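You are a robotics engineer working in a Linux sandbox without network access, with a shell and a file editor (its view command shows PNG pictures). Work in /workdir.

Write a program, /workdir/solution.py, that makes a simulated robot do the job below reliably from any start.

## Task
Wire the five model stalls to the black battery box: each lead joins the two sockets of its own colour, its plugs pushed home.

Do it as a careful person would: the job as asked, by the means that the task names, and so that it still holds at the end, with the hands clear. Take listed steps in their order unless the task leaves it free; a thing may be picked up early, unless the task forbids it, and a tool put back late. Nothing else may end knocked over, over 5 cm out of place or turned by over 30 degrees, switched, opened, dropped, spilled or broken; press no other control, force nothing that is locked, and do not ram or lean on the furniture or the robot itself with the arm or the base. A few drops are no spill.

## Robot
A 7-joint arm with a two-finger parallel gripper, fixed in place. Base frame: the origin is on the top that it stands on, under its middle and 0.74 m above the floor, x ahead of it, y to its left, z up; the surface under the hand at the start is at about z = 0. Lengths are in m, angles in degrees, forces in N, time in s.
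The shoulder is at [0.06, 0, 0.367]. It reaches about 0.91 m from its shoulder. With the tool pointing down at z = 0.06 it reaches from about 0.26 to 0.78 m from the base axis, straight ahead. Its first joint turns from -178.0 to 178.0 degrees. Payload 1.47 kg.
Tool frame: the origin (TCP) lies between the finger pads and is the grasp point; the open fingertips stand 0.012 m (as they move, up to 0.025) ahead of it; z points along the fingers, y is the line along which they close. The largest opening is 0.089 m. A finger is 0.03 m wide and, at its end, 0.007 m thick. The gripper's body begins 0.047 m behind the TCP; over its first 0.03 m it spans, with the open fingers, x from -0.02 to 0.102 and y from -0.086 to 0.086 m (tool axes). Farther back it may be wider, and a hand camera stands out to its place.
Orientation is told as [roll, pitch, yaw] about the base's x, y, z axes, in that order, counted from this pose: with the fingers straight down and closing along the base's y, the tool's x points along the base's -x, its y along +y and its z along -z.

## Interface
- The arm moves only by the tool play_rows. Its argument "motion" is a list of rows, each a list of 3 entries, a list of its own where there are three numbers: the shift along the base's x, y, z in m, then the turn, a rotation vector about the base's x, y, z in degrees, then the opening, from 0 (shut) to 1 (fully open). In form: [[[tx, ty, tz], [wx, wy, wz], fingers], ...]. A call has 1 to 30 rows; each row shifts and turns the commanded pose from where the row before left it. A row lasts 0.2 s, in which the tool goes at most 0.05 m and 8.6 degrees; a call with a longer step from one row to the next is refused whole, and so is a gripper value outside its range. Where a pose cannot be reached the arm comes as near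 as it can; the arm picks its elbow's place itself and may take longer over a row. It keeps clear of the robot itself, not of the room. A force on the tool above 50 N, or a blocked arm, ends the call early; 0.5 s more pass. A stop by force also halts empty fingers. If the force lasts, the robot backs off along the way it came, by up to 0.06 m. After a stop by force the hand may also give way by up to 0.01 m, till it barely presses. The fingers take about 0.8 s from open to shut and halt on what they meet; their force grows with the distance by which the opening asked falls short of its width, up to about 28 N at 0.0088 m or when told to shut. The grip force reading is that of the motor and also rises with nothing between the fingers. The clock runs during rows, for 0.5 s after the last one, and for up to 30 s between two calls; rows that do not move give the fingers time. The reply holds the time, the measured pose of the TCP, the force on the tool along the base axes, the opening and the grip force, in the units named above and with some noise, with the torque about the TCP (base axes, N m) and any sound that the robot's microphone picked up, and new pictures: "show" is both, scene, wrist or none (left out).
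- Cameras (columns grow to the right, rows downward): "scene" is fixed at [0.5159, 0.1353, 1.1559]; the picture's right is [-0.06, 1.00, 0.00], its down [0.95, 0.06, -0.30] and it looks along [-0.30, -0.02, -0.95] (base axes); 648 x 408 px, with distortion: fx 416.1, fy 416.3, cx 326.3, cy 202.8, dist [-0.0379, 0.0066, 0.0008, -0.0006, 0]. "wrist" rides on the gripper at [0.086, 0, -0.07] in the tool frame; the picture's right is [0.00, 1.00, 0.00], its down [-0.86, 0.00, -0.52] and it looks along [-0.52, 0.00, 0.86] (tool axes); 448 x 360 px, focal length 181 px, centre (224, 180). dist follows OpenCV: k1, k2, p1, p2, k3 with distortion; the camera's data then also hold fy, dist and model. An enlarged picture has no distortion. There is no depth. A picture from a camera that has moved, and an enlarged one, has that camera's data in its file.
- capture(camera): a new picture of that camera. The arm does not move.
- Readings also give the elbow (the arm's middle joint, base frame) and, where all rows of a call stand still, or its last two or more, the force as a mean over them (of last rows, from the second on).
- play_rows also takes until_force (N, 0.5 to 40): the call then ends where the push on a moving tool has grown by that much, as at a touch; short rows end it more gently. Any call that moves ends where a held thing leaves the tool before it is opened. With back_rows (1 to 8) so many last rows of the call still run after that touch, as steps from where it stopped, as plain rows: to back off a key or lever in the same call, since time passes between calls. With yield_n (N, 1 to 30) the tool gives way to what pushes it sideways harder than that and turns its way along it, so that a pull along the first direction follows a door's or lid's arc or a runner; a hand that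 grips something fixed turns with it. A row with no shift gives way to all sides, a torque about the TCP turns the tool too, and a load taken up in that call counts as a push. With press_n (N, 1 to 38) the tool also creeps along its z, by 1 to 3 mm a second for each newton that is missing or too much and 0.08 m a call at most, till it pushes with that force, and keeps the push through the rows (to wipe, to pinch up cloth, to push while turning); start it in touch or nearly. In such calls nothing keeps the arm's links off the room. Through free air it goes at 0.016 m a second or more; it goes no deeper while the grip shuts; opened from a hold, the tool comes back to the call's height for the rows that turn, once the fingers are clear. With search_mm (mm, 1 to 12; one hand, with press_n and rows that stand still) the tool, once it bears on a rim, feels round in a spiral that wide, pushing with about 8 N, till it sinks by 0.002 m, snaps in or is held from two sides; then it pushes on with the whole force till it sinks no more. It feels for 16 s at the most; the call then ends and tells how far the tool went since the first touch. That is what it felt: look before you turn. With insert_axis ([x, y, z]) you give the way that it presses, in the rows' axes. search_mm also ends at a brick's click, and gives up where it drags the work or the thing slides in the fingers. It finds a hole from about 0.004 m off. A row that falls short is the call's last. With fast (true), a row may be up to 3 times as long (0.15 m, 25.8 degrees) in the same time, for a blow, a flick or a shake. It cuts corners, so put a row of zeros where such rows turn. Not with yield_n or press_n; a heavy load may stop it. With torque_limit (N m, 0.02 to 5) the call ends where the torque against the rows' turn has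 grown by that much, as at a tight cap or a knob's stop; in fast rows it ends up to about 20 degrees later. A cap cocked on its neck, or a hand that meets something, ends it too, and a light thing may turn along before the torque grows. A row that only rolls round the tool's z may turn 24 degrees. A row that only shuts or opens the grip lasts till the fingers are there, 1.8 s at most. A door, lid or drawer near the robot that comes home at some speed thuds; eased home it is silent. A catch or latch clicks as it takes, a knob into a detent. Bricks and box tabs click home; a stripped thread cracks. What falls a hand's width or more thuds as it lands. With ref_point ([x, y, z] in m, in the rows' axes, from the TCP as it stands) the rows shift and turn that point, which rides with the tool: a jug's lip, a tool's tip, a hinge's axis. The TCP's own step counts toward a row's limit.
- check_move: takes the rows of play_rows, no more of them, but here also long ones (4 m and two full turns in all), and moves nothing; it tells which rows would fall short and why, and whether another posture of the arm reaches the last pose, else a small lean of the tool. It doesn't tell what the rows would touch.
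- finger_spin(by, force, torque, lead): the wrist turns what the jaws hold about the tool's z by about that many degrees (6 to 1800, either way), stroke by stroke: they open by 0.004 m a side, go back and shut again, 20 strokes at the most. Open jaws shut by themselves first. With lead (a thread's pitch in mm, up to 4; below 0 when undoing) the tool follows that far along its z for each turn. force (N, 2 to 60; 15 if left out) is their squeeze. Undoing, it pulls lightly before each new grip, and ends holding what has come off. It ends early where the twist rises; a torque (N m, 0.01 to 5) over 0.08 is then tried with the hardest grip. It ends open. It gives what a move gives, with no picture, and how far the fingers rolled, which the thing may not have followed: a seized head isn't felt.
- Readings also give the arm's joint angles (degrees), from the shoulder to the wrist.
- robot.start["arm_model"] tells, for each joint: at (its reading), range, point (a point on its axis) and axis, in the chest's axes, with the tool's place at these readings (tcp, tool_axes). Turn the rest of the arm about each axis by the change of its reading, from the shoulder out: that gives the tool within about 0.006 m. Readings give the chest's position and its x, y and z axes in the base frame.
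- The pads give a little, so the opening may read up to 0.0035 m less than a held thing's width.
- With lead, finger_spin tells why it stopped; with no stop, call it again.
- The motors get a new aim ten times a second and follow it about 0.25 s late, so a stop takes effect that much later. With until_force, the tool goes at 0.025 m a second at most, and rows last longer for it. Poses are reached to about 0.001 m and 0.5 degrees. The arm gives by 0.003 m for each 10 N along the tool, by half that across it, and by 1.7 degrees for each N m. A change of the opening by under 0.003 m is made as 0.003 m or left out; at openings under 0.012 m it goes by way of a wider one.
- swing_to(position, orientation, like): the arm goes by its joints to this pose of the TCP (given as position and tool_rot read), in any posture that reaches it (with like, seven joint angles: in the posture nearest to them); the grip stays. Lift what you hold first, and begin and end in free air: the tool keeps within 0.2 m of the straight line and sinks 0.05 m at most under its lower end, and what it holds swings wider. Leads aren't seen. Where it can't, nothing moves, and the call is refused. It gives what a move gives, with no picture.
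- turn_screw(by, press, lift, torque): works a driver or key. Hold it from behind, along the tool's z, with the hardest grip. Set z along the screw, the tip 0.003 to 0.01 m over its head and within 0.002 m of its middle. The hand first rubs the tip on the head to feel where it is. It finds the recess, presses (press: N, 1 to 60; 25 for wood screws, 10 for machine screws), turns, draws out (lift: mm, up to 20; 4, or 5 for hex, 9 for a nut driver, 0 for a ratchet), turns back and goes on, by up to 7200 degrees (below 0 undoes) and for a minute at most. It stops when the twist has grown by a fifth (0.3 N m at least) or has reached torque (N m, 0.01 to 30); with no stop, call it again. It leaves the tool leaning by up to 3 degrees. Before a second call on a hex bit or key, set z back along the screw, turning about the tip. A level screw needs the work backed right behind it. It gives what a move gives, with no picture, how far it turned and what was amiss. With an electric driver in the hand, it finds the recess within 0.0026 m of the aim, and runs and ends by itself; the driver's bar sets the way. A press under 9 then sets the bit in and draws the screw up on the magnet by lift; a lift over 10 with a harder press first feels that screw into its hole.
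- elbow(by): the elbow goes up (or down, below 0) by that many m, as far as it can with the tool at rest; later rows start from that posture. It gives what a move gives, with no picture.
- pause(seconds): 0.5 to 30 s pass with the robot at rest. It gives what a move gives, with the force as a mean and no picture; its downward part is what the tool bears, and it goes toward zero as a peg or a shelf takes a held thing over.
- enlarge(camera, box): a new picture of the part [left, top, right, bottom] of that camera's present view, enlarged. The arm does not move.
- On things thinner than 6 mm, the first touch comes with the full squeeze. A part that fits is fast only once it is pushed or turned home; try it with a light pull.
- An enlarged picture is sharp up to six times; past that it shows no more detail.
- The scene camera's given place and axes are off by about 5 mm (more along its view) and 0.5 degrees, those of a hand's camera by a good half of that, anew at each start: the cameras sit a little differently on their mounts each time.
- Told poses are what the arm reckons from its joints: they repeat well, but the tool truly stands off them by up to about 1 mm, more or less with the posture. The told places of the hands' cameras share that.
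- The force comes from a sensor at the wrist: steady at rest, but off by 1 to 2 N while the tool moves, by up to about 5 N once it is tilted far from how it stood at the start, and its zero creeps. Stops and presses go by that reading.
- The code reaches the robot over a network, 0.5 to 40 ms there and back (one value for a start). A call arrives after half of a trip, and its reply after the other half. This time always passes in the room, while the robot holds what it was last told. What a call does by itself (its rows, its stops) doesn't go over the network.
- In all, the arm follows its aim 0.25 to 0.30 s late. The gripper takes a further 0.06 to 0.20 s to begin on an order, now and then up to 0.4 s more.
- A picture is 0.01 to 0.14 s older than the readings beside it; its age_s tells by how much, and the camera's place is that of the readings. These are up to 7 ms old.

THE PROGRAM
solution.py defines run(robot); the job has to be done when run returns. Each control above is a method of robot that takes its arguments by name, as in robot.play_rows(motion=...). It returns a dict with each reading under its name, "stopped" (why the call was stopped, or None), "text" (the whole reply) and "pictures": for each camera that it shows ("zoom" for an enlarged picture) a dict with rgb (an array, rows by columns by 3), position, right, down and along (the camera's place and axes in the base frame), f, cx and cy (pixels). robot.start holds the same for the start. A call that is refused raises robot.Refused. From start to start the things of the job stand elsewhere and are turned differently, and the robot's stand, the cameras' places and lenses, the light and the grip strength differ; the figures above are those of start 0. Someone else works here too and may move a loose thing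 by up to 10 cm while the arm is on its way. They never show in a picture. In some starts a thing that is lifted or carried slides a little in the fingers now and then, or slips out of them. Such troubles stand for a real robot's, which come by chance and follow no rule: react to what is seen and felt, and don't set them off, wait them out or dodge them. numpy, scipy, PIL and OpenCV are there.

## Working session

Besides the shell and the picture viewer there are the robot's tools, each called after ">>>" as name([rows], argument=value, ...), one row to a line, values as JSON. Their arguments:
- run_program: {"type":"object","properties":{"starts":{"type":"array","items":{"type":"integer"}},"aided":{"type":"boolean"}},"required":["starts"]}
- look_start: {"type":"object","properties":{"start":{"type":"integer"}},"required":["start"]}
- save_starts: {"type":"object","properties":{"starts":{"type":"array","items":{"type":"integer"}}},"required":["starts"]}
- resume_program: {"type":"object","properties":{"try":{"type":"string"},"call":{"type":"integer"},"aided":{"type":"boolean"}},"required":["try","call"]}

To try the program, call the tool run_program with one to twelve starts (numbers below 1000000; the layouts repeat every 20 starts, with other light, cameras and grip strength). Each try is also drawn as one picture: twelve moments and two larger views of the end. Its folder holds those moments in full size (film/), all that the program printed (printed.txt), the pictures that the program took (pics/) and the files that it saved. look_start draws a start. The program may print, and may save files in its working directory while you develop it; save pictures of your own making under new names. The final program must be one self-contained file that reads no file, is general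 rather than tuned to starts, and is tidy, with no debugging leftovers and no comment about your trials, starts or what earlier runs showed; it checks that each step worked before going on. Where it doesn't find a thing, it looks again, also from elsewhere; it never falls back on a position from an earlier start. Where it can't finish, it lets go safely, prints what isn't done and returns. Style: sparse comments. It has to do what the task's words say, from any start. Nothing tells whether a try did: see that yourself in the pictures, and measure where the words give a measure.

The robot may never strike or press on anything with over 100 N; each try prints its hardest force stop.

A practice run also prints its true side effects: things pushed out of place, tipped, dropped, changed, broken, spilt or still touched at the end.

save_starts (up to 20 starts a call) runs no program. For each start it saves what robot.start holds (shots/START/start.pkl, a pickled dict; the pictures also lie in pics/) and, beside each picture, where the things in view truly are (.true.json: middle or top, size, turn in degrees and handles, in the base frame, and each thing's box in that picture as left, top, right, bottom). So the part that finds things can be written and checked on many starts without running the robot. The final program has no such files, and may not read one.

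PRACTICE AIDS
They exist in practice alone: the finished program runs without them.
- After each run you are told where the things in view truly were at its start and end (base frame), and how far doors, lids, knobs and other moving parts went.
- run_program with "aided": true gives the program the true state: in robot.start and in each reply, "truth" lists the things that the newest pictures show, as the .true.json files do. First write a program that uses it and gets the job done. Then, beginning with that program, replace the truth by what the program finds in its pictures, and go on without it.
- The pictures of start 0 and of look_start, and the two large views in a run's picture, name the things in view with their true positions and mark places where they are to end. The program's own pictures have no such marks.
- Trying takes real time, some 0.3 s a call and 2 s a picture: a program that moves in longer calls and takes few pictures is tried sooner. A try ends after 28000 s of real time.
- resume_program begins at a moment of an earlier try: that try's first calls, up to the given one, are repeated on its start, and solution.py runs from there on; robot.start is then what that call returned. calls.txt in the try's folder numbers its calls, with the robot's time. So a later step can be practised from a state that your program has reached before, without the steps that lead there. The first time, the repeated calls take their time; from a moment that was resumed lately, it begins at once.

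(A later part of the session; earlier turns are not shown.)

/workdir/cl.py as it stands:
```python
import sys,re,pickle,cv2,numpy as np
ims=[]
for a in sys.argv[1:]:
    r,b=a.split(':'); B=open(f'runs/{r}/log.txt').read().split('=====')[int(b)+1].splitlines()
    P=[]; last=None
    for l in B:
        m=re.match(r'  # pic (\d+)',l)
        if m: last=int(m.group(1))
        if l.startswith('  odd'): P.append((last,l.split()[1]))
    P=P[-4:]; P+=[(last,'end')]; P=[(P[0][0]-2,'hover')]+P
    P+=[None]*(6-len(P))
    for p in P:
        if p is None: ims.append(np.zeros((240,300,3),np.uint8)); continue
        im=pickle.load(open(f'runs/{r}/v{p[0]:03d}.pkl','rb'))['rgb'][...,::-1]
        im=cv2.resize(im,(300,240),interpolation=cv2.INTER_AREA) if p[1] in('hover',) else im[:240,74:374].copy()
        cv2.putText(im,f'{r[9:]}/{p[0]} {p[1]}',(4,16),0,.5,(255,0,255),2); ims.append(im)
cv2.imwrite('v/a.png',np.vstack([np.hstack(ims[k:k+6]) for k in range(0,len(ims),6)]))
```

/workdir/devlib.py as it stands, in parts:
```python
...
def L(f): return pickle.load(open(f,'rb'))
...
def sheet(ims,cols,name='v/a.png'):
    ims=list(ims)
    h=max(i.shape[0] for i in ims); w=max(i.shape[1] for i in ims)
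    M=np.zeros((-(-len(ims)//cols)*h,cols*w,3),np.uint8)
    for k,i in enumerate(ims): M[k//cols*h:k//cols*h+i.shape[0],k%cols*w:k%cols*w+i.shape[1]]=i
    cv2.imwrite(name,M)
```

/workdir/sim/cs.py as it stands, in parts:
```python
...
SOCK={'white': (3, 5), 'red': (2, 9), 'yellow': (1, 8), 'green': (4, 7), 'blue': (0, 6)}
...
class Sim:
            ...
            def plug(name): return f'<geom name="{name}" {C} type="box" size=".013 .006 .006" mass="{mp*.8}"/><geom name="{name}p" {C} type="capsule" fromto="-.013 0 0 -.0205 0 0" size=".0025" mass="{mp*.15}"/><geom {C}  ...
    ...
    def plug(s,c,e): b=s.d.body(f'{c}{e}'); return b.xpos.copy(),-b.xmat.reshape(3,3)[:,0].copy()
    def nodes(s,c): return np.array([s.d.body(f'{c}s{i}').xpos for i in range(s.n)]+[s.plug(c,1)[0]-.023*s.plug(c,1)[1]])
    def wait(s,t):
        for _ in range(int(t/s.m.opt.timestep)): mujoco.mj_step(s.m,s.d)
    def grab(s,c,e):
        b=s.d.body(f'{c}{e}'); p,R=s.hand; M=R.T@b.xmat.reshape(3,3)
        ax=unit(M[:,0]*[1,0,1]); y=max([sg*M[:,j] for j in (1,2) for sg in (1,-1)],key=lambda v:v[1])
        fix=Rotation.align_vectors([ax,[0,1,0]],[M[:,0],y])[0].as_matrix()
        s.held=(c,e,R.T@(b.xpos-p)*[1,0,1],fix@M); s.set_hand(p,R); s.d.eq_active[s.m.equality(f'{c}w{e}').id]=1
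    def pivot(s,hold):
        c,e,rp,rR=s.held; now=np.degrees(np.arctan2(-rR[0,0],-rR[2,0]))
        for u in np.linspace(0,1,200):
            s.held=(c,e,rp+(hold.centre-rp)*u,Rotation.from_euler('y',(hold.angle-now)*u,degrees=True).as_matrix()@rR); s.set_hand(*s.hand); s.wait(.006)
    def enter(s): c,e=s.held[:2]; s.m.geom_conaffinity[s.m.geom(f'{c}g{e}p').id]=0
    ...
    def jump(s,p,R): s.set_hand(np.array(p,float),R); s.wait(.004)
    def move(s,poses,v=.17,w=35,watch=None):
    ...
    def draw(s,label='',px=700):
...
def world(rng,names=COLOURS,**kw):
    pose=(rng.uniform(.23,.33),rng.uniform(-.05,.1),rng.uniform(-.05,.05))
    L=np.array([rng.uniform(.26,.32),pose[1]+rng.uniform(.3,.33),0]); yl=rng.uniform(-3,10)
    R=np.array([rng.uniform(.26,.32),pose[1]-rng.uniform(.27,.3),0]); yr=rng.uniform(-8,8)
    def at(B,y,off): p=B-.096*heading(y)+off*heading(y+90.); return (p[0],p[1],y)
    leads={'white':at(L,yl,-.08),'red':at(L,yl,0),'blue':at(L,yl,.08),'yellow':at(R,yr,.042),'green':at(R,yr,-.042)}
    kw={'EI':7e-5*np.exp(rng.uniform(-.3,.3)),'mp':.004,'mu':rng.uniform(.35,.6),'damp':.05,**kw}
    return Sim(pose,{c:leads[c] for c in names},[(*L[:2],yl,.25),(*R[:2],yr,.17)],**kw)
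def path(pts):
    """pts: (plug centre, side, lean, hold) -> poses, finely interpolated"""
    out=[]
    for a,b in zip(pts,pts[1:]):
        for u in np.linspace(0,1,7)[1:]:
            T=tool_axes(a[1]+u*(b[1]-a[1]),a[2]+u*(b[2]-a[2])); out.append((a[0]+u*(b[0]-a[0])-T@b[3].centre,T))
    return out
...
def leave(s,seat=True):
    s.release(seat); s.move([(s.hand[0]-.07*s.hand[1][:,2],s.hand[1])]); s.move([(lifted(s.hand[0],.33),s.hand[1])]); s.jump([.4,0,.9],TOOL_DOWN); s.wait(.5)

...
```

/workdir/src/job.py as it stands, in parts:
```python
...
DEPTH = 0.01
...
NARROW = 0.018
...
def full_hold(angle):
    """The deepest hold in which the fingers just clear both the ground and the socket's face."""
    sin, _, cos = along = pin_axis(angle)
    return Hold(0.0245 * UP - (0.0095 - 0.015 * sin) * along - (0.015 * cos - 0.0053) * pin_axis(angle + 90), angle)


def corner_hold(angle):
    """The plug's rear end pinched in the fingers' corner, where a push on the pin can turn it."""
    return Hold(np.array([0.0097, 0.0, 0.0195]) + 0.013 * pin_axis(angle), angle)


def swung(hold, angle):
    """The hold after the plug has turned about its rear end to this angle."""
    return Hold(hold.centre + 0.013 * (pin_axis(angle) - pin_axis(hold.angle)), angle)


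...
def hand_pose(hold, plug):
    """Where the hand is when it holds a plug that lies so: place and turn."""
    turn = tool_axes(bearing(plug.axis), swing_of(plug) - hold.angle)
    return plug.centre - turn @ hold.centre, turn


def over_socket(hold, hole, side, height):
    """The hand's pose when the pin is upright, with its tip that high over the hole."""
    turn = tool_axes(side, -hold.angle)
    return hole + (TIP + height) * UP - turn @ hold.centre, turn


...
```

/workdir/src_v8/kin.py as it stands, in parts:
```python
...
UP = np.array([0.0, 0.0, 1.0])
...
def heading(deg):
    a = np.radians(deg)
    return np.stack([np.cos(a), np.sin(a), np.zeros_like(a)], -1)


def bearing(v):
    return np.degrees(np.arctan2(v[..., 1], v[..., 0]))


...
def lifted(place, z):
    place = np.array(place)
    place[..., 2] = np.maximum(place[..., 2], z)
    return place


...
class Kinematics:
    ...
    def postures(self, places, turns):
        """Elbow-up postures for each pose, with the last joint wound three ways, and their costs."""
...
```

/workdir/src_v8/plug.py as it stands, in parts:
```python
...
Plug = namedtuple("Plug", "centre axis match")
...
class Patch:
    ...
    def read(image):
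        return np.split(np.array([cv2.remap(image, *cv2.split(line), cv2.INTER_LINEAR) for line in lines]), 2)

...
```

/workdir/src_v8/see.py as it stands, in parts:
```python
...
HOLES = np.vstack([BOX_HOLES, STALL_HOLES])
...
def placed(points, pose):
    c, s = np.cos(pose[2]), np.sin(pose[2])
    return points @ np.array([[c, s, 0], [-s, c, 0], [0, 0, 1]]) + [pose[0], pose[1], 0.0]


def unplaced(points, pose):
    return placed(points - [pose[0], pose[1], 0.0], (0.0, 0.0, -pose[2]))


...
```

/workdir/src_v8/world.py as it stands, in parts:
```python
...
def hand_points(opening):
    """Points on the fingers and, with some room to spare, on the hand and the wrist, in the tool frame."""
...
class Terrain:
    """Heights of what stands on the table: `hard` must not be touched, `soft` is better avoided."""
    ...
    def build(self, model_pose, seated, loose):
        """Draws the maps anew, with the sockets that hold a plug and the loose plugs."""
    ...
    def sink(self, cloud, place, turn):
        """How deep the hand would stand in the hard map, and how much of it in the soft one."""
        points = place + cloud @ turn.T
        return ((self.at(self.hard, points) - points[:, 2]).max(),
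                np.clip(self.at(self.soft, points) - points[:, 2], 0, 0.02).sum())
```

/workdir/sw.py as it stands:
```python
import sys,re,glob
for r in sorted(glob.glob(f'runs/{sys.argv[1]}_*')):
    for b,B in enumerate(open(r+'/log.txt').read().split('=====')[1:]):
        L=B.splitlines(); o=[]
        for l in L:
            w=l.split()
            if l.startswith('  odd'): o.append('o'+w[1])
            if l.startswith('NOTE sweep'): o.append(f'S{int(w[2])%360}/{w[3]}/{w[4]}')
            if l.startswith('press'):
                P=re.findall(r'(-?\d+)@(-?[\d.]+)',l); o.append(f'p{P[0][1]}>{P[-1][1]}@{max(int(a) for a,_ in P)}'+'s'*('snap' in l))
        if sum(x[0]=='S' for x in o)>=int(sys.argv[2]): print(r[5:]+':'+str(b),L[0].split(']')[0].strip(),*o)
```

```bash
cd /workdir && cat src/kin.py src/world.py; cat devlib.py
```

```text
from collections import namedtuple
from itertools import product

import numpy as np
import cv2
from scipy.optimize import least_squares, linear_sum_assignment
from scipy.spatial.transform import Rotation

UP = np.array([0.0, 0.0, 1.0])
FLAT = np.array([1.0, 1.0, 0.0])
SHOULDER = np.array([0.06, 0.0, 0.367])
TOOL_DOWN = np.diag([-1.0, 1.0, -1.0])
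POLE = np.array([-0.10, 0.168])


def unit(v):
    return v / np.linalg.norm(v, axis=-1, keepdims=True)


def heading(deg):
    a = np.radians(deg)
    return np.stack([np.cos(a), np.sin(a), np.zeros_like(a)], -1)


def bearing(v):
    return np.degrees(np.arctan2(v[..., 1], v[..., 0]))


def wrap(deg):
    return (deg + 180.0) % 360.0 - 180.0


def lifted(place, z):
    place = np.array(place)
    place[..., 2] = np.maximum(place[..., 2], z)
    return place


def tool_axes(side, lean):
    """Hand with its camera toward the bearing `side`, the fingers swung that way by `lean`."""
    angles = np.stack(np.broadcast_arrays(lean, side - 180.0), -1)
    turns = Rotation.from_euler("yz", angles.reshape(-1, 2), degrees=True).as_matrix() @ TOOL_DOWN
    return turns.reshape(angles.shape[:-1] + (3, 3))


def side_and_lean(turn):
    side = bearing(np.cross(UP, turn[:, 1]))
    return side, np.degrees(np.arctan2(turn[:, 2] @ heading(side), -turn[2, 2]))


class Kinematics:
    def __init__(self, start):
        model = start["arm_model"]
        chest = np.array(start["chest position"])
        self.zero = np.radians(model["at"])
        self.low, self.high = np.radians(model["range"]).T
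        self.points = np.array(model["point"]) + chest
        self.axes = unit(np.array(model["axis"]))
        self.tcp = np.array(model["tcp"]) + chest
        self.tool = np.array(model["tool_axes"]).T
        self.skew = np.array([np.cross(np.eye(3), a) for a in self.axes])

    def forward(self, q):
        n = len(q)
        rot, shift = np.tile(np.eye(3), (n, 1, 1)), np.zeros((n, 3))
        points, axes = np.empty((n, 7, 3)), np.empty((n, 7, 3))
        for j in range(7):
            points[:, j] = rot @ self.points[j] + shift
            axes[:, j] = rot @ self.axes[j]
            a = (q[:, j] - self.zero[j])[:, None, None]
            k = self.skew[j]
            rot = rot @ (np.eye(3) + np.sin(a) * k + (1 - np.cos(a)) * (k @ k))
            shift = points[:, j] - rot @ self.points[j]
        return rot @ self.tcp + shift, rot @ self.tool, points, axes

    def follow(self, q, places, turns, rounds, settle=0.0):
        """Joints near q that reach the poses, and by how much they miss."""
        for k in range(rounds + 1):
            tcp, rot, points, axes = self.forward(q)
            twist = Rotation.from_matrix(turns @ rot.transpose(0, 2, 1)).as_rotvec()
            error = np.hstack([places - tcp, 0.2 * twist])
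            if k == rounds:
                return q, np.linalg.norm(error, axis=1)
            jac = np.concatenate([np.cross(axes, tcp[:, None] - points), 0.2 * axes], 2)
            room = np.minimum(q - self.low, self.high - q)
            drift = 0.5 * np.sign(self.low + self.high - 2 * q) * np.clip(0.15 - room, 0, None)
            drift[:, 2] -= settle * q[:, 2] * (k < rounds - 3)
            weighted = np.clip(room / 0.1, 0.05, 1.0)[:, :, None] * jac
            gram = jac.transpose(0, 2, 1) @ weighted + 2e-5 * np.eye(6)
            rest = error - np.einsum("nji,nj->ni", jac, drift)
            step = (weighted @ np.linalg.solve(gram, rest[:, :, None]))[:, :, 0] + drift
            step /= np.maximum(1.0, np.abs(step).max(1, keepdims=True) / 0.3)
            q = np.clip(q + step, self.low + 0.01, self.high - 0.01)

    def postures(self, places, turns):
        """Elbow-up postures for each pose, with the last joint wound three ways, and their costs."""
        wrist = places - 0.25 * turns[:, :, 2]
        out = bearing(wrist - self.points[0])
        last = wrap(out - bearing(np.cross(UP, turns[:, :, 1])))
        seeds = np.tile([0.0, 20.0, 0.0, 130.0, 0.0, 60.0, 0.0], (3, len(places), 1))
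        seeds[:, :, 0] = out
        seeds[:, :, 6] = np.clip([last, last - 360.0, last + 360.0], -160, 160)
        q, miss = self.follow(np.radians(seeds.reshape(-1, 7)), np.tile(places, (3, 1)),
                              np.tile(turns, (3, 1, 1)), 30, settle=0.15)
        return q.reshape(3, -1, 7), np.where(miss < 0.001, self.strain(q), np.inf).reshape(3, -1)

    def track(self, q, places, turns):
        """Follows several ways at once (steps by ways); gives the last joints and the worst cost of each."""
        q, cost = np.tile(q, (places.shape[1], 1)), 0.0
        for place, turn in zip(places, turns):
            q, miss = self.follow(q, place, turn, 6, settle=0.1)
            cost = np.maximum(cost, np.where(miss < 0.002, self.strain(q), np.inf))
        return q, cost

    def strain(self, q):
        """How awkward a posture is: elbow out or near the pole, joints folded, stretched or near their ends."""
        deg, joints = np.degrees(q), self.forward(q)[2]
        across = unit(np.cross(joints[:, 4] - joints[:, 0], UP))
        elbow_out = np.einsum("ni,ni->n", joints[:, 3] - joints[:, 0], across)
        to_pole = np.linalg.norm(joints[:, 2:, :2] - POLE, axis=2).min(1)
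        excess = [np.abs(elbow_out) / 0.18, np.abs(deg[:, 4]) / 120, (deg[:, 3] - 150) / 12, (22 - deg[:, 5]) / 15,
                  (np.abs(deg[:, 6]) - 160) / 15, (0.15 - to_pole) / 0.02]
        self.parts = np.clip(excess, 0, None) ** 2  # DEV
        return np.sum(np.clip(excess, 0, None) ** 2, 0)


BOARD = 0.014
STAND = [(corners((-0.2, 0.133), (-0.14, 0.215), [0]), 0.10), (corners((-0.15, -0.05), (0.118, 0.218), [0]), 2.0),
         ([0.06, 0, 0] + 0.067 * heading(np.arange(0.0, 360.0, 20.0)), 2.0)]
BASE = ((-0.105, 0.105), (-0.165, 0.165), 0.016)
PARTS = ([((-0.095, -0.045), (-0.135, 0.135), 0.042)]
         + [((x - 0.016, x + 0.016), (y - 0.016, y + 0.016), z) for x, y, z in STALL_HOLES]
         + [((x, 0.10), (-0.157, 0.157), 0.0712 + 0.215 * (x - 0.044)) for x in np.arange(0.044, 0.1, 0.01)])


def skin(box, step, margin=0.0):
    """Points on the faces of a box that is grown by the margin."""
    ticks = [np.linspace(a - margin, b + margin, int(np.ceil((b - a + 2 * margin) / step)) + 1) for a, b in box]
    points = corners(*ticks)
    return points[(np.isclose(points, points[0]) | np.isclose(points, points[-1])).any(1)]


def hand_points(opening):
    """Points on the fingers and, with some room to spare, on the hand and the wrist, in the tool frame."""
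    fingers = np.vstack([skin(box, 0.0055) for box in finger_boxes(opening)])
    lens_axes = np.array([[-0.86, 0, -0.52], [0, 1, 0], [-0.52, 0, 0.86]])
    camera = LENS + skin(((-0.0125, 0.0145), (-0.0125, 0.0125), (-0.031, -0.003)), 0.007, 0.004) @ lens_axes
    stalk = np.linspace([0.09, 0, -0.095], [0.037, 0, -0.125], 8)
    rim = heading(np.arange(0.0, 360.0, 12.0))
    wrist = [r * rim + [0, 0, z] for r, z in ((0.052, -0.145), (0.054, -0.17), (0.056, -0.2), (0.084, -0.225),
                                               (0.094, -0.26), (0.084, -0.3))]
    return np.vstack([fingers, fingers * [1, -1, 1], camera, stalk, *wrist,
                      skin(((-0.023, 0.023), (-0.052, 0.052), (-0.077, -0.047)), 0.008, 0.003),
                      skin(((-0.038, 0.038), (-0.052, 0.052), (-0.145, -0.077)), 0.011, 0.003),
                      skin(((-0.056, -0.033), (-0.025, 0.025), (-0.125, -0.084)), 0.01, 0.003)])


class Terrain:
    """Heights of what stands on the table: `hard` must not be touched, `soft` is better avoided."""

    LOW, HIGH, CELL, STEP = np.array([-0.3, -0.9]), np.array([0.9, 0.9]), 0.002, 0.006

    def __init__(self, views, model_pose):
        points = grid(self.LOW, self.HIGH, self.STEP, BOARD)
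        hue, sat, _ = cv2.split(cv2.cvtColor(plan_view(views, lambda v: np.float32(v.rgb) / 255, points),
                                             cv2.COLOR_RGB2HSV))
        near = np.linalg.norm(points[..., :2] - model_pose[:2], axis=2) < 0.6
        self.table_hue = np.percentile(hue[near & (sat > 0.3) & (hue > 5) & (hue < 45)], 30)
        local = np.abs(unplaced(points, model_pose))
        on_model = (local[..., 0] < BASE[0][1]) & (local[..., 1] < BASE[1][1])
        beside = near & ~on_model & (local[..., 0] < 0.24)
        self.boards = self.rectangles(beside & (hue > self.table_hue + 5.5) & (hue < 62) & (sat > 0.2), self.STEP)
        self.unseen = np.full(hue.shape, 0.3, np.float32)
        self.unseen[(local[..., 0] < 0.15) & (local[..., 1] < 0.21)] = 0
        self.unseen[(points[..., 0] < 0.16) & (np.abs(points[..., 1] - 0.0375) < 0.21)] = 0
        for board in self.boards:
            cv2.fillConvexPoly(self.unseen, np.int32(np.round((board - self.LOW) / self.STEP)[:, ::-1]), 0.0)
        self.carve(views)
        self.build(model_pose, [], [])

    def carve(self, views):
        """Takes from the clutter all the room through which the views show bare wood."""
        points = grid(self.LOW, self.HIGH, self.STEP, 0.0)
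        self.bare = [self.wood(v) for v in views]
        for z in np.arange(0.2, -0.001, -0.01):
            points[..., 2] = z
            self.unseen[(np.max([v.sample(b, points) for v, b in zip(views, self.bare)], 0) > 0.7) & (self.unseen > z)] = z
        clutter = cv2.morphologyEx(self.unseen, cv2.MORPH_OPEN, np.ones((4, 4)))
        beyond = (clutter > 0) & (points[..., 0] > 0.5)
        clutter[int(np.percentile(beyond.argmax(0)[np.abs(points[0, :, 1]) < 0.4], 70)):] = 2.0
        shape = np.int32(np.round((self.HIGH - self.LOW) / self.CELL))
        self.clutter = cv2.resize(cv2.dilate(clutter, np.ones((3, 3))), tuple(shape[::-1]))

    def wood(self, view):
        """Where a view shows the bare table or a bare board."""
        hue, sat, val = cv2.split(cv2.cvtColor(np.float32(view.rgb) / 255, cv2.COLOR_RGB2HSV))
        most = np.full(hue.shape, self.table_hue + 6, np.float32)
        for board in self.boards:
            outline = np.c_[board + 0.015 * unit(board - board.mean(0)), np.full(4, BOARD)]
            cv2.fillConvexPoly(most, np.int32(np.clip(view.project(outline), -5000, 5000)), 70.0)
        return view.clear * ((hue > self.table_hue - 9) & (hue < most) & (sat > 0.25) & (val > 0.15))

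    def rectangles(self, mask, step):
        mask = cv2.morphologyEx(np.uint8(mask), cv2.MORPH_OPEN, np.ones((2, 2)))
        mask = cv2.morphologyEx(mask, cv2.MORPH_CLOSE, np.ones((7, 7)))
        mask = cv2.morphologyEx(mask, cv2.MORPH_OPEN, np.ones((9, 9)))
        found = []
        for contour in cv2.findContours(mask, cv2.RETR_EXTERNAL, cv2.CHAIN_APPROX_NONE)[0]:
            middle, size, angle = cv2.minAreaRect(contour)
            if 0.1 < min(size) * step and max(size) * step < 0.4:
                found.append(self.LOW + step * cv2.boxPoints((middle, np.add(size, 1), angle))[:, ::-1])
        return found

    def raise_to(self, heights, outline, z):
        mask = np.zeros(heights.shape, np.uint8)
        cv2.fillConvexPoly(mask, cv2.convexHull(np.int32(16 * (outline[:, 1::-1] - self.LOW[::-1]) / self.CELL)),
                           1, shift=4)
        np.maximum(heights, z, out=heights, where=mask > 0)

    def build(self, model_pose, seated, loose):
        """Draws the maps anew, with the sockets that hold a plug and the loose plugs."""
        self.ground = np.zeros_like(self.clutter)
        for board in self.boards:
            self.raise_to(self.ground, board, BOARD)
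        self.raise_to(self.ground, placed(corners(*BASE[:2], [0]), model_pose), BASE[2])
        things = self.clutter.copy()
        for outline, z in STAND:
            self.raise_to(things, outline, z)
        for x, y, z in PARTS:
            self.raise_to(things, placed(corners(x, y, [0]), model_pose), z)
        for plug in loose:
            body = plug.centre + BODY @ plug_frame(plug.axis)
            self.raise_to(things, body, body[:, 2].max())
        cords = np.zeros_like(things)
        square = corners((-1, 1), (-1, 1), [0])
        for hole in placed(HOLES[list(seated)], model_pose):
            self.raise_to(things, hole + 0.0075 * square, hole[2] + 0.039)
            self.raise_to(cords, hole + 0.02 * square, hole[2] + 0.08)
        self.hard = np.maximum(self.ground, things)
        wide = cv2.dilate(things, np.uint8(disc(3.5) > 0.5))
        self.soft = np.maximum(cords, np.where(wide > 0, wide + 0.005, 0))

    def at(self, heights, points):
        index = np.int32((points[..., :2] - self.LOW) / self.CELL + 0.5)
        index = np.clip(index, 0, np.array(heights.shape) - 1)
        return heights[index[..., 0], index[..., 1]]

    def sink(self, cloud, place, turn):
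        """How deep the hand would stand in the hard map, and how much of it in the soft one."""
        points = place + cloud @ turn.T
        return ((self.at(self.hard, points) - points[:, 2]).max(),
                np.clip(self.at(self.soft, points) - points[:, 2], 0, 0.02).sum())
import pickle,glob,sys,time
src=''.join(open(f'src/{n}.py').read() for n in open('order.txt').read().split())
exec(compile(src,'all','exec'))
log=lambda *a:None
plug_error=lambda *a:''
np.set_printoptions(precision=4,suppress=True,linewidth=170)
def L(f): return pickle.load(open(f,'rb'))
def V(f,mount=np.zeros(6)):
    p=L(f); v=View(p,p['tcp'],p['R'],p['opening'],mount); v.truth=p.get('truth'); return v
PAL={'white':(255,255,255),'red':(0,0,255),'yellow':(0,255,255),'green':(0,255,0),'blue':(255,60,0)}
def tintpic(v):
    o=sum(v.tints[c][...,None]*np.array(PAL[c]) for c in COLOURS)+(1-v.clear)[...,None]*np.array([80,0,80])
    return np.uint8(np.clip(o,0,255))
def sheet(ims,cols,name='v/a.png'):
    ims=list(ims)
    h=max(i.shape[0] for i in ims); w=max(i.shape[1] for i in ims)
    M=np.zeros((-(-len(ims)//cols)*h,cols*w,3),np.uint8)
    for k,i in enumerate(ims): M[k//cols*h:k//cols*h+i.shape[0],k%cols*w:k%cols*w+i.shape[1]]=i
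    cv2.imwrite(name,M)
```

```bash
cd /workdir && cat sim/e8.py; python3 - <<'E'
exec(open('devlib.py').read())
st=L(glob.glob('shots/*/start.pkl')[0]); kin=Kinematics(st)
for px,py in ((.27,.1),(.3,-.05),(.33,.05)):
    pose=np.array([px,py,0]); t=Terrain.__new__(Terrain); t.clutter=np.zeros(np.int32(np.round((t.HIGH-t.LOW)/t.CELL)),np.float32); t.boards=[]; t.build(pose,[3,5,1,8,2],[])
    H=hand_points(NARROW)
    for a in (12,17,22):
        hold=swung(corner_hold(90),a); out=[]
        for side in range(50,191,10):
            p,T=over_socket(hold,placed(HOLES[9],pose),side,-DEPTH); hard,soft=t.sink(H,p,T); q,c=kin.postures(p[None],T[None])
            out.append(f'{side}:{hard*1000:.0f}/{soft:.1f}/{c.min():.1f}')
        print(px,py,a,*out)
E
```

```text
exec(open('/workdir/sim/cs.py').read())
from multiprocessing import Pool
def one(a):
    c,V,seed=a; rng=np.random.default_rng(seed); s=world(rng,[c],mu=rng.uniform(.3,.5)); k=SOCK[c][0]; hole=placed(HOLES[k],s.pose)
    e=int(abs(s.plug(c,1)[0][1]-s.pose[1])<abs(s.plug(c,0)[0][1]-s.pose[1])); p,ax=s.plug(c,e); hold=full_hold(30.); st=hand_pose(hold,Plug(p,heading(bearing(ax)),1))
    s.jump(*st); s.grab(c,e); own=np.sign(p[1]-s.pose[1]); w=np.sign(HOLES[k,1]) or own
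    s0=bearing(ax)%360-(360 if own<0 else 0); sf=-30*np.sign(HOLES[k,1])*.4
    pts=[(p,s0,60,hold),(p+.05*UP,s0,60,hold),(np.array([max(.3,p[0]),np.clip(p[1],-.38,.38),.56]),own*100,0,hold)]
    pts+=[(placed(np.array([x,w*y,z]),s.pose),w*sd,ln,hold) for x,y,z,sd,ln in V]
    s.move(path(pts[:4])); s.wait(.6); s.move(path(pts[3:]+[(hole+.15*UP,sf,-30,hold)])); s.enter()
    s.move(path([(hole+.15*UP,sf,-30,hold),(hole+.013*UP,sf,-30,hold)]),v=.08); leave(s)
    b,ax=s.plug(c,1-e); N=unplaced(s.nodes(c),s.pose); rel=unplaced(b,s.pose)
    return [rel[0],w*rel[1],w*bearing(ax),np.degrees(np.arcsin(ax[2])),((N[:,0]>.1)&(np.abs(N[:,1])<.17)).any()],s.draw(f'{V}',480)
def study(V,cs,n=6):
    R=Pool(2).map(one,[(c,V,sd) for c in cs for sd in range(n)]); X=np.array([r[0] for r in R]).reshape(len(cs),n,-1)
    print(V)
    for c,x in zip(cs,X): print('  ',c[0],*[f"({a[0]*100:.0f},{a[1]*100:.0f}|{a[2]:.0f})"+'!'*int(a[4]) for a in x],flush=True)
    return [np.min([r[1] for r in R[n*i:n*i+n]],0) for i in range(len(cs))]
ims=[]; cs=sys.argv[2].split(',')
for V in eval(sys.argv[1]): ims+=study(V,cs)
sheet(ims,4)
0.27 0.1 12 50:-14/0.0/0.0 60:-14/0.0/0.0 70:-14/0.0/0.0 80:-14/0.0/0.0 90:-14/0.0/0.1 100:-16/0.0/0.1 110:-18/0.0/0.2 120:-19/0.1/0.3 130:-19/0.1/0.4 140:-20/0.1/0.6 150:-20/0.1/0.8 160:-20/0.1/1.1 170:-20/0.1/1.5 180:-20/0.0/1.9 190:-20/0.1/2.5
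0.27 0.1 17 50:-13/0.0/0.0 60:-13/0.0/0.0 70:-13/0.0/0.0 80:-13/0.0/0.0 90:-13/0.0/0.0 100:-15/0.0/0.0 110:-18/0.0/0.1 120:-20/0.0/0.1 130:-20/0.1/0.2 140:-20/0.1/0.4 150:-20/0.1/0.5 160:-20/0.1/0.8 170:-20/0.0/1.1 180:-20/0.0/1.5 190:-20/0.1/2.0
0.27 0.1 22 50:-12/0.0/0.0 60:-12/0.0/0.0 70:-12/0.0/0.0 80:-12/0.0/0.0 90:-12/0.0/0.0 100:-16/0.0/0.0 110:-19/0.0/0.1 120:-19/0.0/0.1 130:-19/0.0/0.2 140:-19/0.1/0.3 150:-19/0.0/0.5 160:-19/0.0/0.6 170:-19/0.0/0.9 180:-19/0.0/1.2 190:-19/0.1/1.5
0.3 -0.05 12 50:-14/0.0/1.0 60:-14/0.0/1.1 70:-14/0.0/1.3 80:-14/0.0/1.4 90:-14/0.0/1.6 100:-16/0.0/1.8 110:-18/0.0/2.1 120:-19/0.1/2.3 130:-19/0.1/2.5 140:-20/0.1/2.7 150:-20/0.1/2.9 160:-20/0.1/3.1 170:-20/0.1/3.3 180:-20/0.0/11.2 190:-20/0.1/12.1
0.3 -0.05 17 50:-13/0.0/0.5 60:-13/0.0/0.6 70:-13/0.0/0.7 80:-13/0.0/0.9 90:-13/0.0/1.1 100:-15/0.0/1.3 110:-18/0.0/1.6 120:-20/0.0/1.8 130:-20/0.1/2.1 140:-20/0.1/2.3 150:-20/0.1/2.5 160:-20/0.1/2.7 170:-20/0.0/2.9 180:-20/0.0/3.1 190:-20/0.1/17.8
0.3 -0.05 22 50:-12/0.0/0.1 60:-12/0.0/0.2 70:-12/0.0/0.3 80:-12/0.0/0.5 90:-12/0.0/0.7 100:-16/0.0/1.0 110:-19/0.0/1.3 120:-19/0.0/1.6 130:-19/0.0/1.9 140:-19/0.1/2.1 150:-19/0.0/2.3 160:-19/0.0/2.5 170:-19/0.0/2.7 180:-19/0.0/3.0 190:-19/0.1/3.2
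0.33 0.05 12 50:-14/0.0/0.0 60:-14/0.0/0.0 70:-14/0.0/0.0 80:-14/0.0/0.0 90:-14/0.0/0.0 100:-16/0.0/0.1 110:-18/0.0/0.1 120:-19/0.1/0.2 130:-19/0.1/0.4 140:-20/0.1/0.7 150:-20/0.1/1.0 160:-20/0.1/1.4 170:-20/0.1/1.9 180:-20/0.0/3.5 190:-20/0.1/4.6
0.33 0.05 17 50:-13/0.0/0.0 60:-13/0.0/0.0 70:-13/0.0/0.0 80:-13/0.0/0.0 90:-13/0.0/0.0 100:-15/0.0/0.1 110:-18/0.0/0.1 120:-20/0.0/0.2 130:-20/0.1/0.3 140:-20/0.1/0.4 150:-20/0.1/0.7 160:-20/0.1/1.0 170:-20/0.0/1.5 180:-20/0.0/7.2 190:-20/0.1/8.4
0.33 0.05 22 50:-12/0.0/0.0 60:-12/0.0/0.0 70:-12/0.0/0.0 80:-12/0.0/0.0 90:-12/0.0/0.0 100:-16/0.0/0.1 110:-19/0.0/0.1 120:-19/0.0/0.2 130:-19/0.0/0.2 140:-19/0.1/0.4 150:-19/0.0/0.5 160:-19/0.0/0.8 170:-19/0.0/1.2 180:-19/0.0/1.6 190:-19/0.1/12.8
```

```bash
cd /workdir && cat > sim/e9.py <<'E'
exec(open('/workdir/sim/cs.py').read())
from multiprocessing import Pool
def wire(s,c,w,sb,sa=None):
    k,k2=SOCK[c]; hole=placed(HOLES[k],s.pose); F=np.degrees(s.pose[2]); P=lambda *x:placed(np.array(x),s.pose)
    e=int(abs(s.plug(c,1)[0][1]-s.pose[1])<abs(s.plug(c,0)[0][1]-s.pose[1])); p,ax=s.plug(c,e); hold=full_hold(30.); st=hand_pose(hold,Plug(p,heading(bearing(ax)),1))
    s.jump(*st); s.grab(c,e); own=np.sign(p[1]-s.pose[1])
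    s0=bearing(ax)%360-(360 if own<0 else 0); sf=F+(sa if sa is not None else {'white':-30,'yellow':30,'red':-10*w,'green':-10,'blue':10}[c])
    pts=[(p,s0,60,hold),(p+.05*UP,s0,60,hold),(np.array([max(.3,p[0]),np.clip(p[1],-.38,.38),.56]),own*100,0,hold)]
    pts+=[(P(.09,.275*w,z),F-45*w,-30,hold) for z in (.56,.38)]+[(P(-.06,.1*w,.3),F-20*w,-30,hold)]
    s.move(path(pts+[(hole+.15*UP,sf,-30,hold)])); s.enter()
    s.move(path([(hole+.15*UP,sf,-30,hold),(hole+.013*UP,sf,-30,hold)]),v=.08); leave(s)
    b,ax=s.plug(c,1-e); hold=corner_hold(90.); s.jump(*hand_pose(hold,Plug(b,heading(bearing(ax)),1))); s.grab(c,1-e)
    rel=unplaced(b,s.pose); s0=bearing(ax); ev=P(.043,0,.0663)
    s.move(path([(b,s0,0,hold),(b+.05*UP,s0,0,hold),(P(max(rel[0],.13),rel[1]*.9,.2),s0/2,0,hold),(lifted(ev,.2),F,0,hold),(ev+[-.02,0,.06],F,-30,hold),(ev+[-.02,0,.015],F,-30,hold)]))
    hold=swung(hold,15.); s.pivot(hold); h2=placed(HOLES[k2],s.pose); a=s.plug(c,1-e)[0]
    s.move(path([(a,F,-20,hold),(lifted(a,.116),F,-20,hold),(h2+.088*UP,F+sb,-15,hold)])); s.wait(.5); s.enter()
    s.move(path([(h2+.088*UP,F+sb,-15,hold),(h2+.013*UP,F+sb,-15,hold)]),v=.05); leave(s); s.wait(1)
    N=unplaced(s.nodes(c),s.pose); hi=N[N[:,2]>.055]
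    return N[:,0].min(),hi[:,0].min()
def one(a):
    seq,seed=a; rng=np.random.default_rng(seed); s=world(rng,[x[0] for x in seq],mu=rng.uniform(.3,.5))
    s.m.geom_contype[3]=0
    return [wire(s,*x) for x in seq][-1],s.draw(f'{seq[-1]}',480)[100:]
ims=[]; n=int(sys.argv[2])
for seq in eval(sys.argv[1]):
    t=time.time(); R=Pool(2).map(one,[(seq,sd) for sd in range(n)])
    print(seq,*[f'{r[0][0]*1000:.0f}/{r[0][1]*1000:.0f}' for r in R],round(time.time()-t),flush=True); ims.append(np.min([r[1] for r in R],0)); cv2.putText(ims[-1],str(seq[-1]),(4,16),0,.5,(0,0,0),1)
sheet(ims,4)
E
timeout 560 python3 sim/e9.py "[[('red',1,s)] for s in (60,100,130,160)]+[[('red',-1,60)]]" 8
```

```text
[('red', 1, 60)] -150/-150 -70/-70 -70/-70 -151/-151 -150/-150 -70/-70 -134/-105 -70/-70 21
[('red', 1, 100)] -147/-147 -70/-70 -70/-70 -70/-70 -148/-148 -70/-70 -70/-70 -70/-70 22
[('red', 1, 130)] -145/-145 -70/-70 -70/-70 -70/-70 -146/-146 -70/-70 -70/-70 -70/-70 23
[('red', 1, 160)] -141/-132 -70/-70 -70/-70 -70/-70 -142/-133 -70/-70 -70/-70 -70/-70 22
[('red', -1, 60)] -70/-70 -70/-70 -70/-70 -70/-70 -70/-70 -70/-70 -70/-70 -70/-70 19
```

```bash
cd /workdir && timeout 570 python3 sim/e9.py "[[('red',1,60)],[('red',-1,60)],[('red',-1,90)],[('white',1,-50)],[('yellow',-1,60)],[('green',1,-50)],[('green',1,-90)],[('blue',-1,50)]]" 14
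```

```text
[('red', 1, 60)] -150/-150 -70/-70 -70/-70 -151/-151 -150/-150 -70/-70 -134/-105 -70/-70 -142/-110 -152/-152 -70/-70 -70/-70 -135/-105 -70/-70 43
[('red', -1, 60)] -70/-70 -70/-70 -70/-70 -70/-70 -70/-70 -70/-70 -70/-70 -70/-70 -70/-70 -70/-70 -70/-70 -70/-70 -70/-70 -70/-70 40
[('red', -1, 90)] -70/-70 -70/-70 -70/-70 -70/-70 -70/-70 -70/-70 -70/-70 -70/-70 -70/-70 -70/-70 -70/-70 -70/-70 -70/-70 -70/-70 40
[('white', 1, -50)] -133/-133 -132/-132 -128/-113 -123/-99 -110/-103 -70/-70 -120/-87 -121/-87 -70/-70 -126/-100 -121/-121 -122/-98 -70/-70 -120/-87 41
[('yellow', -1, 60)] -137/-137 -136/-127 -132/-113 -131/-131 -139/-139 -70/-70 -122/-122 -70/-70 -123/-87 -70/-70 -137/-137 -126/-100 -70/-70 -124/-98 43
[('green', 1, -50)] -70/-70 -70/-70 -70/-70 -70/-70 -70/-70 -145/-145 -70/-70 -70/-70 -70/-70 -70/-70 -70/-70 -70/-70 -70/-70 -70/-70 41
[('green', 1, -90)] -70/-70 -70/-70 -70/-70 -70/-70 -70/-70 -70/-70 -70/-70 -70/-70 -70/-70 -70/-70 -70/-70 -70/-70 -70/-70 -70/-70 43
[('blue', -1, 50)] -70/-70 -70/-70 -70/-70 -70/-70 -70/-70 -72/-72 -70/-70 -70/-70 -70/-70 -70/-70 -70/-70 -70/-70 -70/-70 -70/-70 39
```

View /workdir/v/a.png

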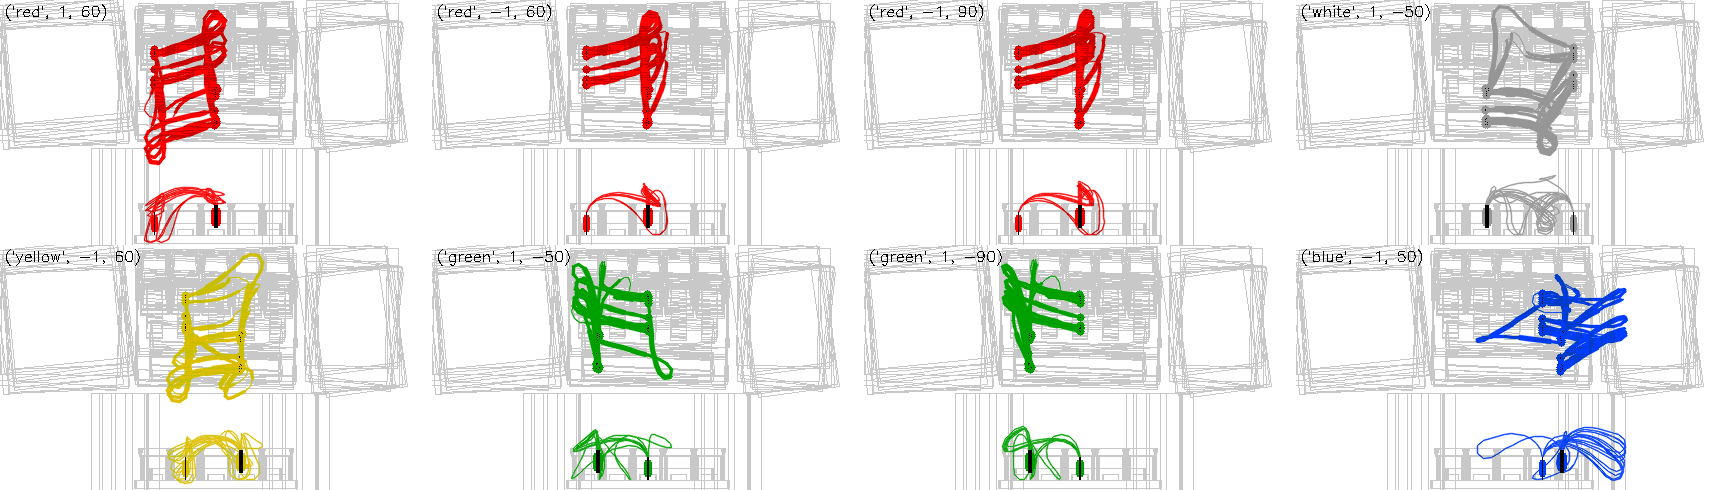

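```bash
cd /workdir && ls -l --time-style=full-iso runs/041_start*/film.png | awk '{print $7,$9}'; python3 lg.py 041_start62 2 | cut -c1-260; grep -A0 "# 191 " runs/041_start62/log.txt; grep "^191\|^ *191" runs/041_start62/calls.txt | cut -c1-400; python3 lg.py 041_start56 0 | tail -22; python3 sw.py 041 1
```

```text
00:00:00.000000000 runs/041_start41/film.png
00:00:00.000000000 runs/041_start44/film.png
00:00:00.000000000 runs/041_start47/film.png
00:00:00.000000000 runs/041_start51/film.png
00:00:00.000000000 runs/041_start53/film.png
00:00:00.000000000 runs/041_start54/film.png
00:00:00.000000000 runs/041_start55/film.png
00:00:00.000000000 runs/041_start56/film.png
00:00:00.000000000 runs/041_start57/film.png
00:00:00.000000000 runs/041_start59/film.png
00:00:00.000000000 runs/041_start62/film.png
00:00:00.000000000 runs/041_start72/film.png
 # 185 swing 243.4 [0.2191, -0.3004, 0.27] [-66 -21 3 148 2 53 12] 0.02 [0.7, 0.5, 0.1] g 0.1 
 # 186 play_ 244.6 [0.2966, -0.2796, 0.2699] [-60 -16 10 143 3 53 22] 0.0883 [0.7, 0.4, 0.1] g 0.1 
 # 188 play_ 246.3 [0.1411, -0.3204, 0.2694] [-71 -23 -4 150 -2 54 1] 0.0883 [0.6, 0.3, -0.2] g 0.1 
plugs yellow [(array([ 0.147, -0.14 , 0.017]), -172, 5, 0.86, 'err[ 0.3 2.1 -2.6]mm 6deg'), (array([ 0.152, -0.183, 0.018]), -172, 3, 0.84, 'err[ 0.9 1.4 -1.9]mm 4deg')]
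PLAN [ 0.147 -0.14 0.02 ] 30 [ -3. 38. -15. 143. -18. 57. 170.] 1.2
 # 190 swing 251.4 [0.1664, -0.137, 0.2497] [ -3 -5 -16 148 -23 94 166] 0.0883 [0.3, 0.0, 0.4] g 0.0 
 # 191 play_ 253.1 [0.1663, -0.1373, 0.1176] [ 0 22 -18 148 -20 69 168] 0.024 [0.5, 0.4, 0.6] g 0.1 STOP 5: the arm was blocked (arm near the robot's body); the commanded pose
STUCK the hand cannot be brought over the yellow plug
 # 193 play_ 254.1 [0.1665, -0.1374, 0.1176] [ 0 22 -18 148 -20 69 168] 0.02 [0.5, 0.5, 0.4] g 0.0 
 # 194 play_ u3.5} 257.4 [0.2274, -0.1282, 0.1527] [ 2 21 -17 138 -16 80 167] 0.02 [0.3, 0.3, 0.3] g 0.0 
 # 196 play_ u3.5} 261.9 [0.2265, -0.1284, 0.2505] [ 4 5 -18 137 -19 96 165] 0.02 [0.4, 0.0, 0.2] g 0.0 
2:yellow [1, 8] 241.5
  # 191 play_  253.1 [0.1663, -0.1373, 0.1176] [  0  22 -18 148 -20  69 168] 0.024 [0.5, 0.4, 0.6] g 0.1  stopped in row 5: the arm was blocked (arm near the robot's body); the commanded pose is n
191 253.1 s play_rows
STUCK the arm was held back on its way with the white plug
 # 60 play_ u3.5} 99.7 [0.356, 0.3036, 0.4713] [ 22 1 19 90 8 101 34] 0.012 [-0.4, -0.1, -0.3] g 27.6 
 # 61 play_ u3.5} 100.4 [0.3562, 0.3037, 0.4714] [ 22 1 19 90 8 101 34] 0.012 [-0.5, -0.1, -0.4] g 28.5 
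 # 62 play_ u3.5} 101.2 [0.3562, 0.3037, 0.4714] [ 22 1 19 90 8 101 34] 0.012 [-0.4, -0.1, -0.5] g 28.1 
 # 63 play_ u3.5} 102.0 [0.3562, 0.3037, 0.4714] [ 22 1 19 90 8 101 34] 0.012 [-0.5, -0.1, -0.5] g 28.4 
 # 64 play_ u3.5} 105.4 [0.3411, 0.3213, 0.402] [ 25 -1 21 104 5 88 21] 0.012 [-0.2, 0.0, -0.2] g 28.1 
 # 65 play_ u3.5} 108.9 [0.3242, 0.3376, 0.3333] [ 27 -2 24 116 2 73 10] 0.012 [-0.2, -0.1, -0.1] g 28.0 
 # 66 play_ u3.5} 113.2 [0.3093, 0.3523, 0.2641] [ 29 0 26 127 0 57 -2] 0.012 [-0.4, -0.1, -0.1] g 27.7 
 # 67 play_ u3.5} 116.6 [0.2925, 0.3661, 0.1946] [ 31 6 27 135 -4 40 -13] 0.012 [-0.4, -0.1, -0.4] g 27.4 
 # 68 play_ u3.5} 118.4 [0.2933, 0.3655, 0.1655] [ 31 10 26 136 -7 36 -10] 0.012 [-0.3, 0.0, -0.1] g 28.4 
 # 69 play_ u3.5} 120.1 [0.2933, 0.3659, 0.1373] [ 32 15 24 136 -11 31 -8] 0.012 [-0.2, -0.3, 0.0] g 27.9 
 # 70 play_ u3.5} 121.8 [0.2933, 0.3656, 0.1084] [ 34 19 22 136 -15 27 -5] 0.012 [0.0, -0.2, 0.1] g 27.6 
 # 71 play_ u3.5} 123.5 [0.2932, 0.3653, 0.0801] [ 36 24 19 135 -19 23 -2] 0.012 [-0.2, -0.3, 0.0] g 27.7 
 # 72 play_ u3.5} 124.3 [0.2934, 0.3652, 0.0778] [ 36 24 19 135 -20 23 -2] 0.012 [-0.3, 0.0, 0.1] g 27.7 
 # 73 play_ u3.5} 125.0 [0.2934, 0.3656, 0.0748] [ 37 25 18 135 -20 22 -1] 0.012 [-0.4, -0.3, 0.1] g 27.9 
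 # 74 play_ u3.5} 125.8 [0.2936, 0.3659, 0.0728] [ 37 25 18 135 -20 22 -1] 0.012 [-0.3, -0.1, -0.2] g 27.5 
 # 75 play_ u3.5} 126.6 [0.2936, 0.366, 0.07] [ 37 26 18 135 -20 22 -1] 0.012 [-0.2, 0.1, -0.2] g 28.5 
 # 76 play_ u2.5} 128.1 [0.2934, 0.366, 0.0606] [ 38 28 17 134 -22 21 0] 0.012 [-0.5, -0.4, 0.6] g 28.8 STOP 5: ed; the commanded pos
 # 77 play_ 129.0 [0.2934, 0.3659, 0.0605] [ 38 28 17 134 -22 21 0] 0.02 [-0.3, -0.2, -0.1] g 0.1 
 # 78 play_ u3.5} 132.4 [0.2939, 0.366, 0.1306] [ 32 16 24 136 -12 30 -7] 0.02 [-0.2, 0.0, -0.1] g 0.1 
 # 80 play_ u3.5} 137.8 [0.2933, 0.3658, 0.2502] [ 30 -1 28 131 1 50 -16] 0.02 [-0.5, 0.0, -0.3] g 0.1 
0:white [3, 5] 56.4
041_start41:2 white [3, 5 o0.42 S75/6+30/0.0 o0.33 p-1.8>-9.6@16s
041_start44:2 yellow [1, 8 o0.39 S185/6+30/-1.6 o0.24 p-1.8>-10.6@14s
041_start44:9 blue [6 o0.91 S30/6+15/-1.0 o0.9 S210/12+30/-0.6 o0.9 S30/6+15/-1.4 o0.91 S30/6+12/-1.3 o0.9 p-2.9>-6.2@14 p-7.9>-13.5@24s
041_start47:9 blue [6 o0.9 S30/6+15/-0.4 o0.91 S210/12+30/0.0 o0.91 S30/6+15/0.1 o0.91 S30/6+12/-0.8 o0.91 p-1.7>-5.6@12 p-5.6>-12.5@24s
041_start51:7 green [7 o0.73 S310/6+15/-0.5 o0.26 p-2.1>-10.7@18s
041_start51:8 blue [0, 6 o0.61 S245/6+30/-0.7 o0.1 p-2.1>-6.2@13 p-6.2>-10.8@15s
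041_start53:7 green [7 o0.87 S25/6+12/0.1 o0.1 p-1.3>-5.4@14 p-7.8>-13.7@18s
041_start54:9 blue [6 o0.83 S205/6+30/0.4 o0.83 S40/12+15/-0.0 o0.87 S35/6+12/-0.5 o0.87 S35/6+12/-0.6 o0.88 p-2.3>-12.6@25s
041_start55:9 blue [6 o0.84 S35/6+15/0.2 o0.83 S215/12+30/-0.2 o0.86 S35/6+15/-0.3 o0.84 S35/6+15/-0.9 o0.67 p-3.1>-15.8@22s
041_start56:10 blue [6 o0.58 S345/6+12/-0.4 o0.52 S165/12+30/-0.8 o0.22 p-2.4>-10.8@15s
041_start57:9 blue [6 o0.75 S195/6+30/0.2 o0.79 S15/12+12/0.1 o0.81 S190/6+30/-0.2 o0.76 S200/6+30/-0.2 o0.78 p-1.6>-6.2@13 p-8.0>-14.1@27s
041_start62:8 green [7 o0.89 S325/6+12/0.5 o0.82 S145/12+30/0.3 o0.11 p-1.8>-4.7@12 p-7.5>-12.2@17s
041_start72:7 green [7 o0.71 S145/6+30/-0.9 o0.11 p-2.1>-10.4@14s
```

```bash
cd /workdir && python3 lg.py 041_start56 0 | sed -n '1,22p'; grep -m3 "would\|# check" runs/041_start56/log.txt; python3 cl.py 041_start44:9 041_start47:9 041_start54:9 041_start55:9 041_start57:9
```

```text
 # 37 swing 64.8 [0.235, 0.3438, 0.2702] [ 61 -12 2 139 1 53 48] 0.0888 [-0.4, 0.1, -0.1] g 0.0 
 # 38 play_ 66.0 [0.215, 0.4218, 0.2697] [ 63 0 7 127 0 53 55] 0.0888 [-0.2, 0.1, -0.1] g 0.1 
 # 40 play_ 67.6 [0.2566, 0.2664, 0.2699] [ 57 -23 -3 149 -1 54 40] 0.0888 [-0.3, -0.1, -0.2] g 0.0 
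plugs white [(array([0.202, 0.356, 0.021]), 178, 4, 0.93, 'err[ 0.4 -0.2 0.8]mm 4deg'), (array([0.201, 0.314, 0.021]), 178, 4, 0.93, 'err[ 0.4 -0. 1.2]mm 4deg')]
PLAN [0.201 0.314 0.02 ] 27 [ 37. 51. 3. 109. 36. 77. -165.] 1.5
 # 42 swing 74.5 [0.2213, 0.3125, 0.2496] [ 31 21 7 117 34 96 -152] 0.0888 [-0.5, 0.3, 0.4] g 0.1 
 # 43 play_ 76.0 [0.2212, 0.3131, 0.1993] [ 34 27 5 117 34 91 -156] 0.0236 [-0.2, 0.2, 0.4] g 0.1 
 # 44 play_ 78.1 [0.3367, 0.2689, 0.1996] [ 25 38 2 97 26 102 -159] 0.0236 [-0.3, 0.3, 0.7] g 0.0 
 # 46 play_ 79.4 [0.3395, 0.3496, 0.1996] [ 30 46 4 84 30 104 -151] 0.0236 [-0.1, 0.3, 0.3] g 0.1 
 # 48 play_ 80.8 [0.2196, 0.3139, 0.1986] [ 34 27 5 118 34 90 -156] 0.0236 [-0.3, 0.3, 0.7] g 0.0 
SIGHT [-0.1 0.1 2.2] 1 slope -1 0.97 err[0.3 0.1 2.2]mm 1deg
 # 49 play_ 83.1 [0.2199, 0.3137, 0.0591] [ 35 48 5 110 34 79 -163] 0.0236 [-0.1, 0.0, 0.5] g 0.1 
 # 50 play_ u3} 85.2 [0.2199, 0.314, 0.0383] [ 36 52 5 109 34 78 -164] 0.0236 [0.0, 0.0, 0.5] g 0.1 
 # 51 play_ 86.0 [0.2195, 0.3138, 0.0407] [ 35 51 5 109 34 78 -164] 0.0236 [-0.3, 0.2, 0.4] g 0.0 
touch False [-1.2 0.3 -0.4]
 # 52 play_ 87.2 [0.2196, 0.3139, 0.0407] [ 35 51 5 109 34 78 -164] 0.012 [-0.1, 0.1, 0.6] g 28.3 
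 HELD (-9.1,1.0,24.5,26) near 0.46 0.48 true(-10.3,0.6,25.9,26) tiperr 1.7 da -0 prior (-8.1,-0.0,25.6,27) near (-9.1,1.0,24.5,26) far (-8.7,1.0,24.1,24) lean 64 side 178 pic 
 # 55 play_ 94.3 [0.3425, 0.3474, 0.5824] [ 34 21 25 45 -5 127 16] 0.012 [-0.4, 0.0, -0.3] g 28.0 
 # 56 play_ 96.6 [0.3659, 0.3517, 0.5782] [ 34 33 21 28 4 135 49] 0.012 [0.0, 0.2, -0.1] g 28.0 
 # 57 play_ 98.1 [0.3561, 0.3037, 0.4711] [ 23 2 19 90 7 102 35] 0.012 [-0.3, 0.0, -0.3] g 27.4 
STUCK the arm was held back on its way with the white plug
 # 60 play_ u3.5} 99.7 [0.356, 0.3036, 0.4713] [ 22 1 19 90 8 101 34] 0.012 [-0.4, -0.1, -0.3] g 27.6 
```

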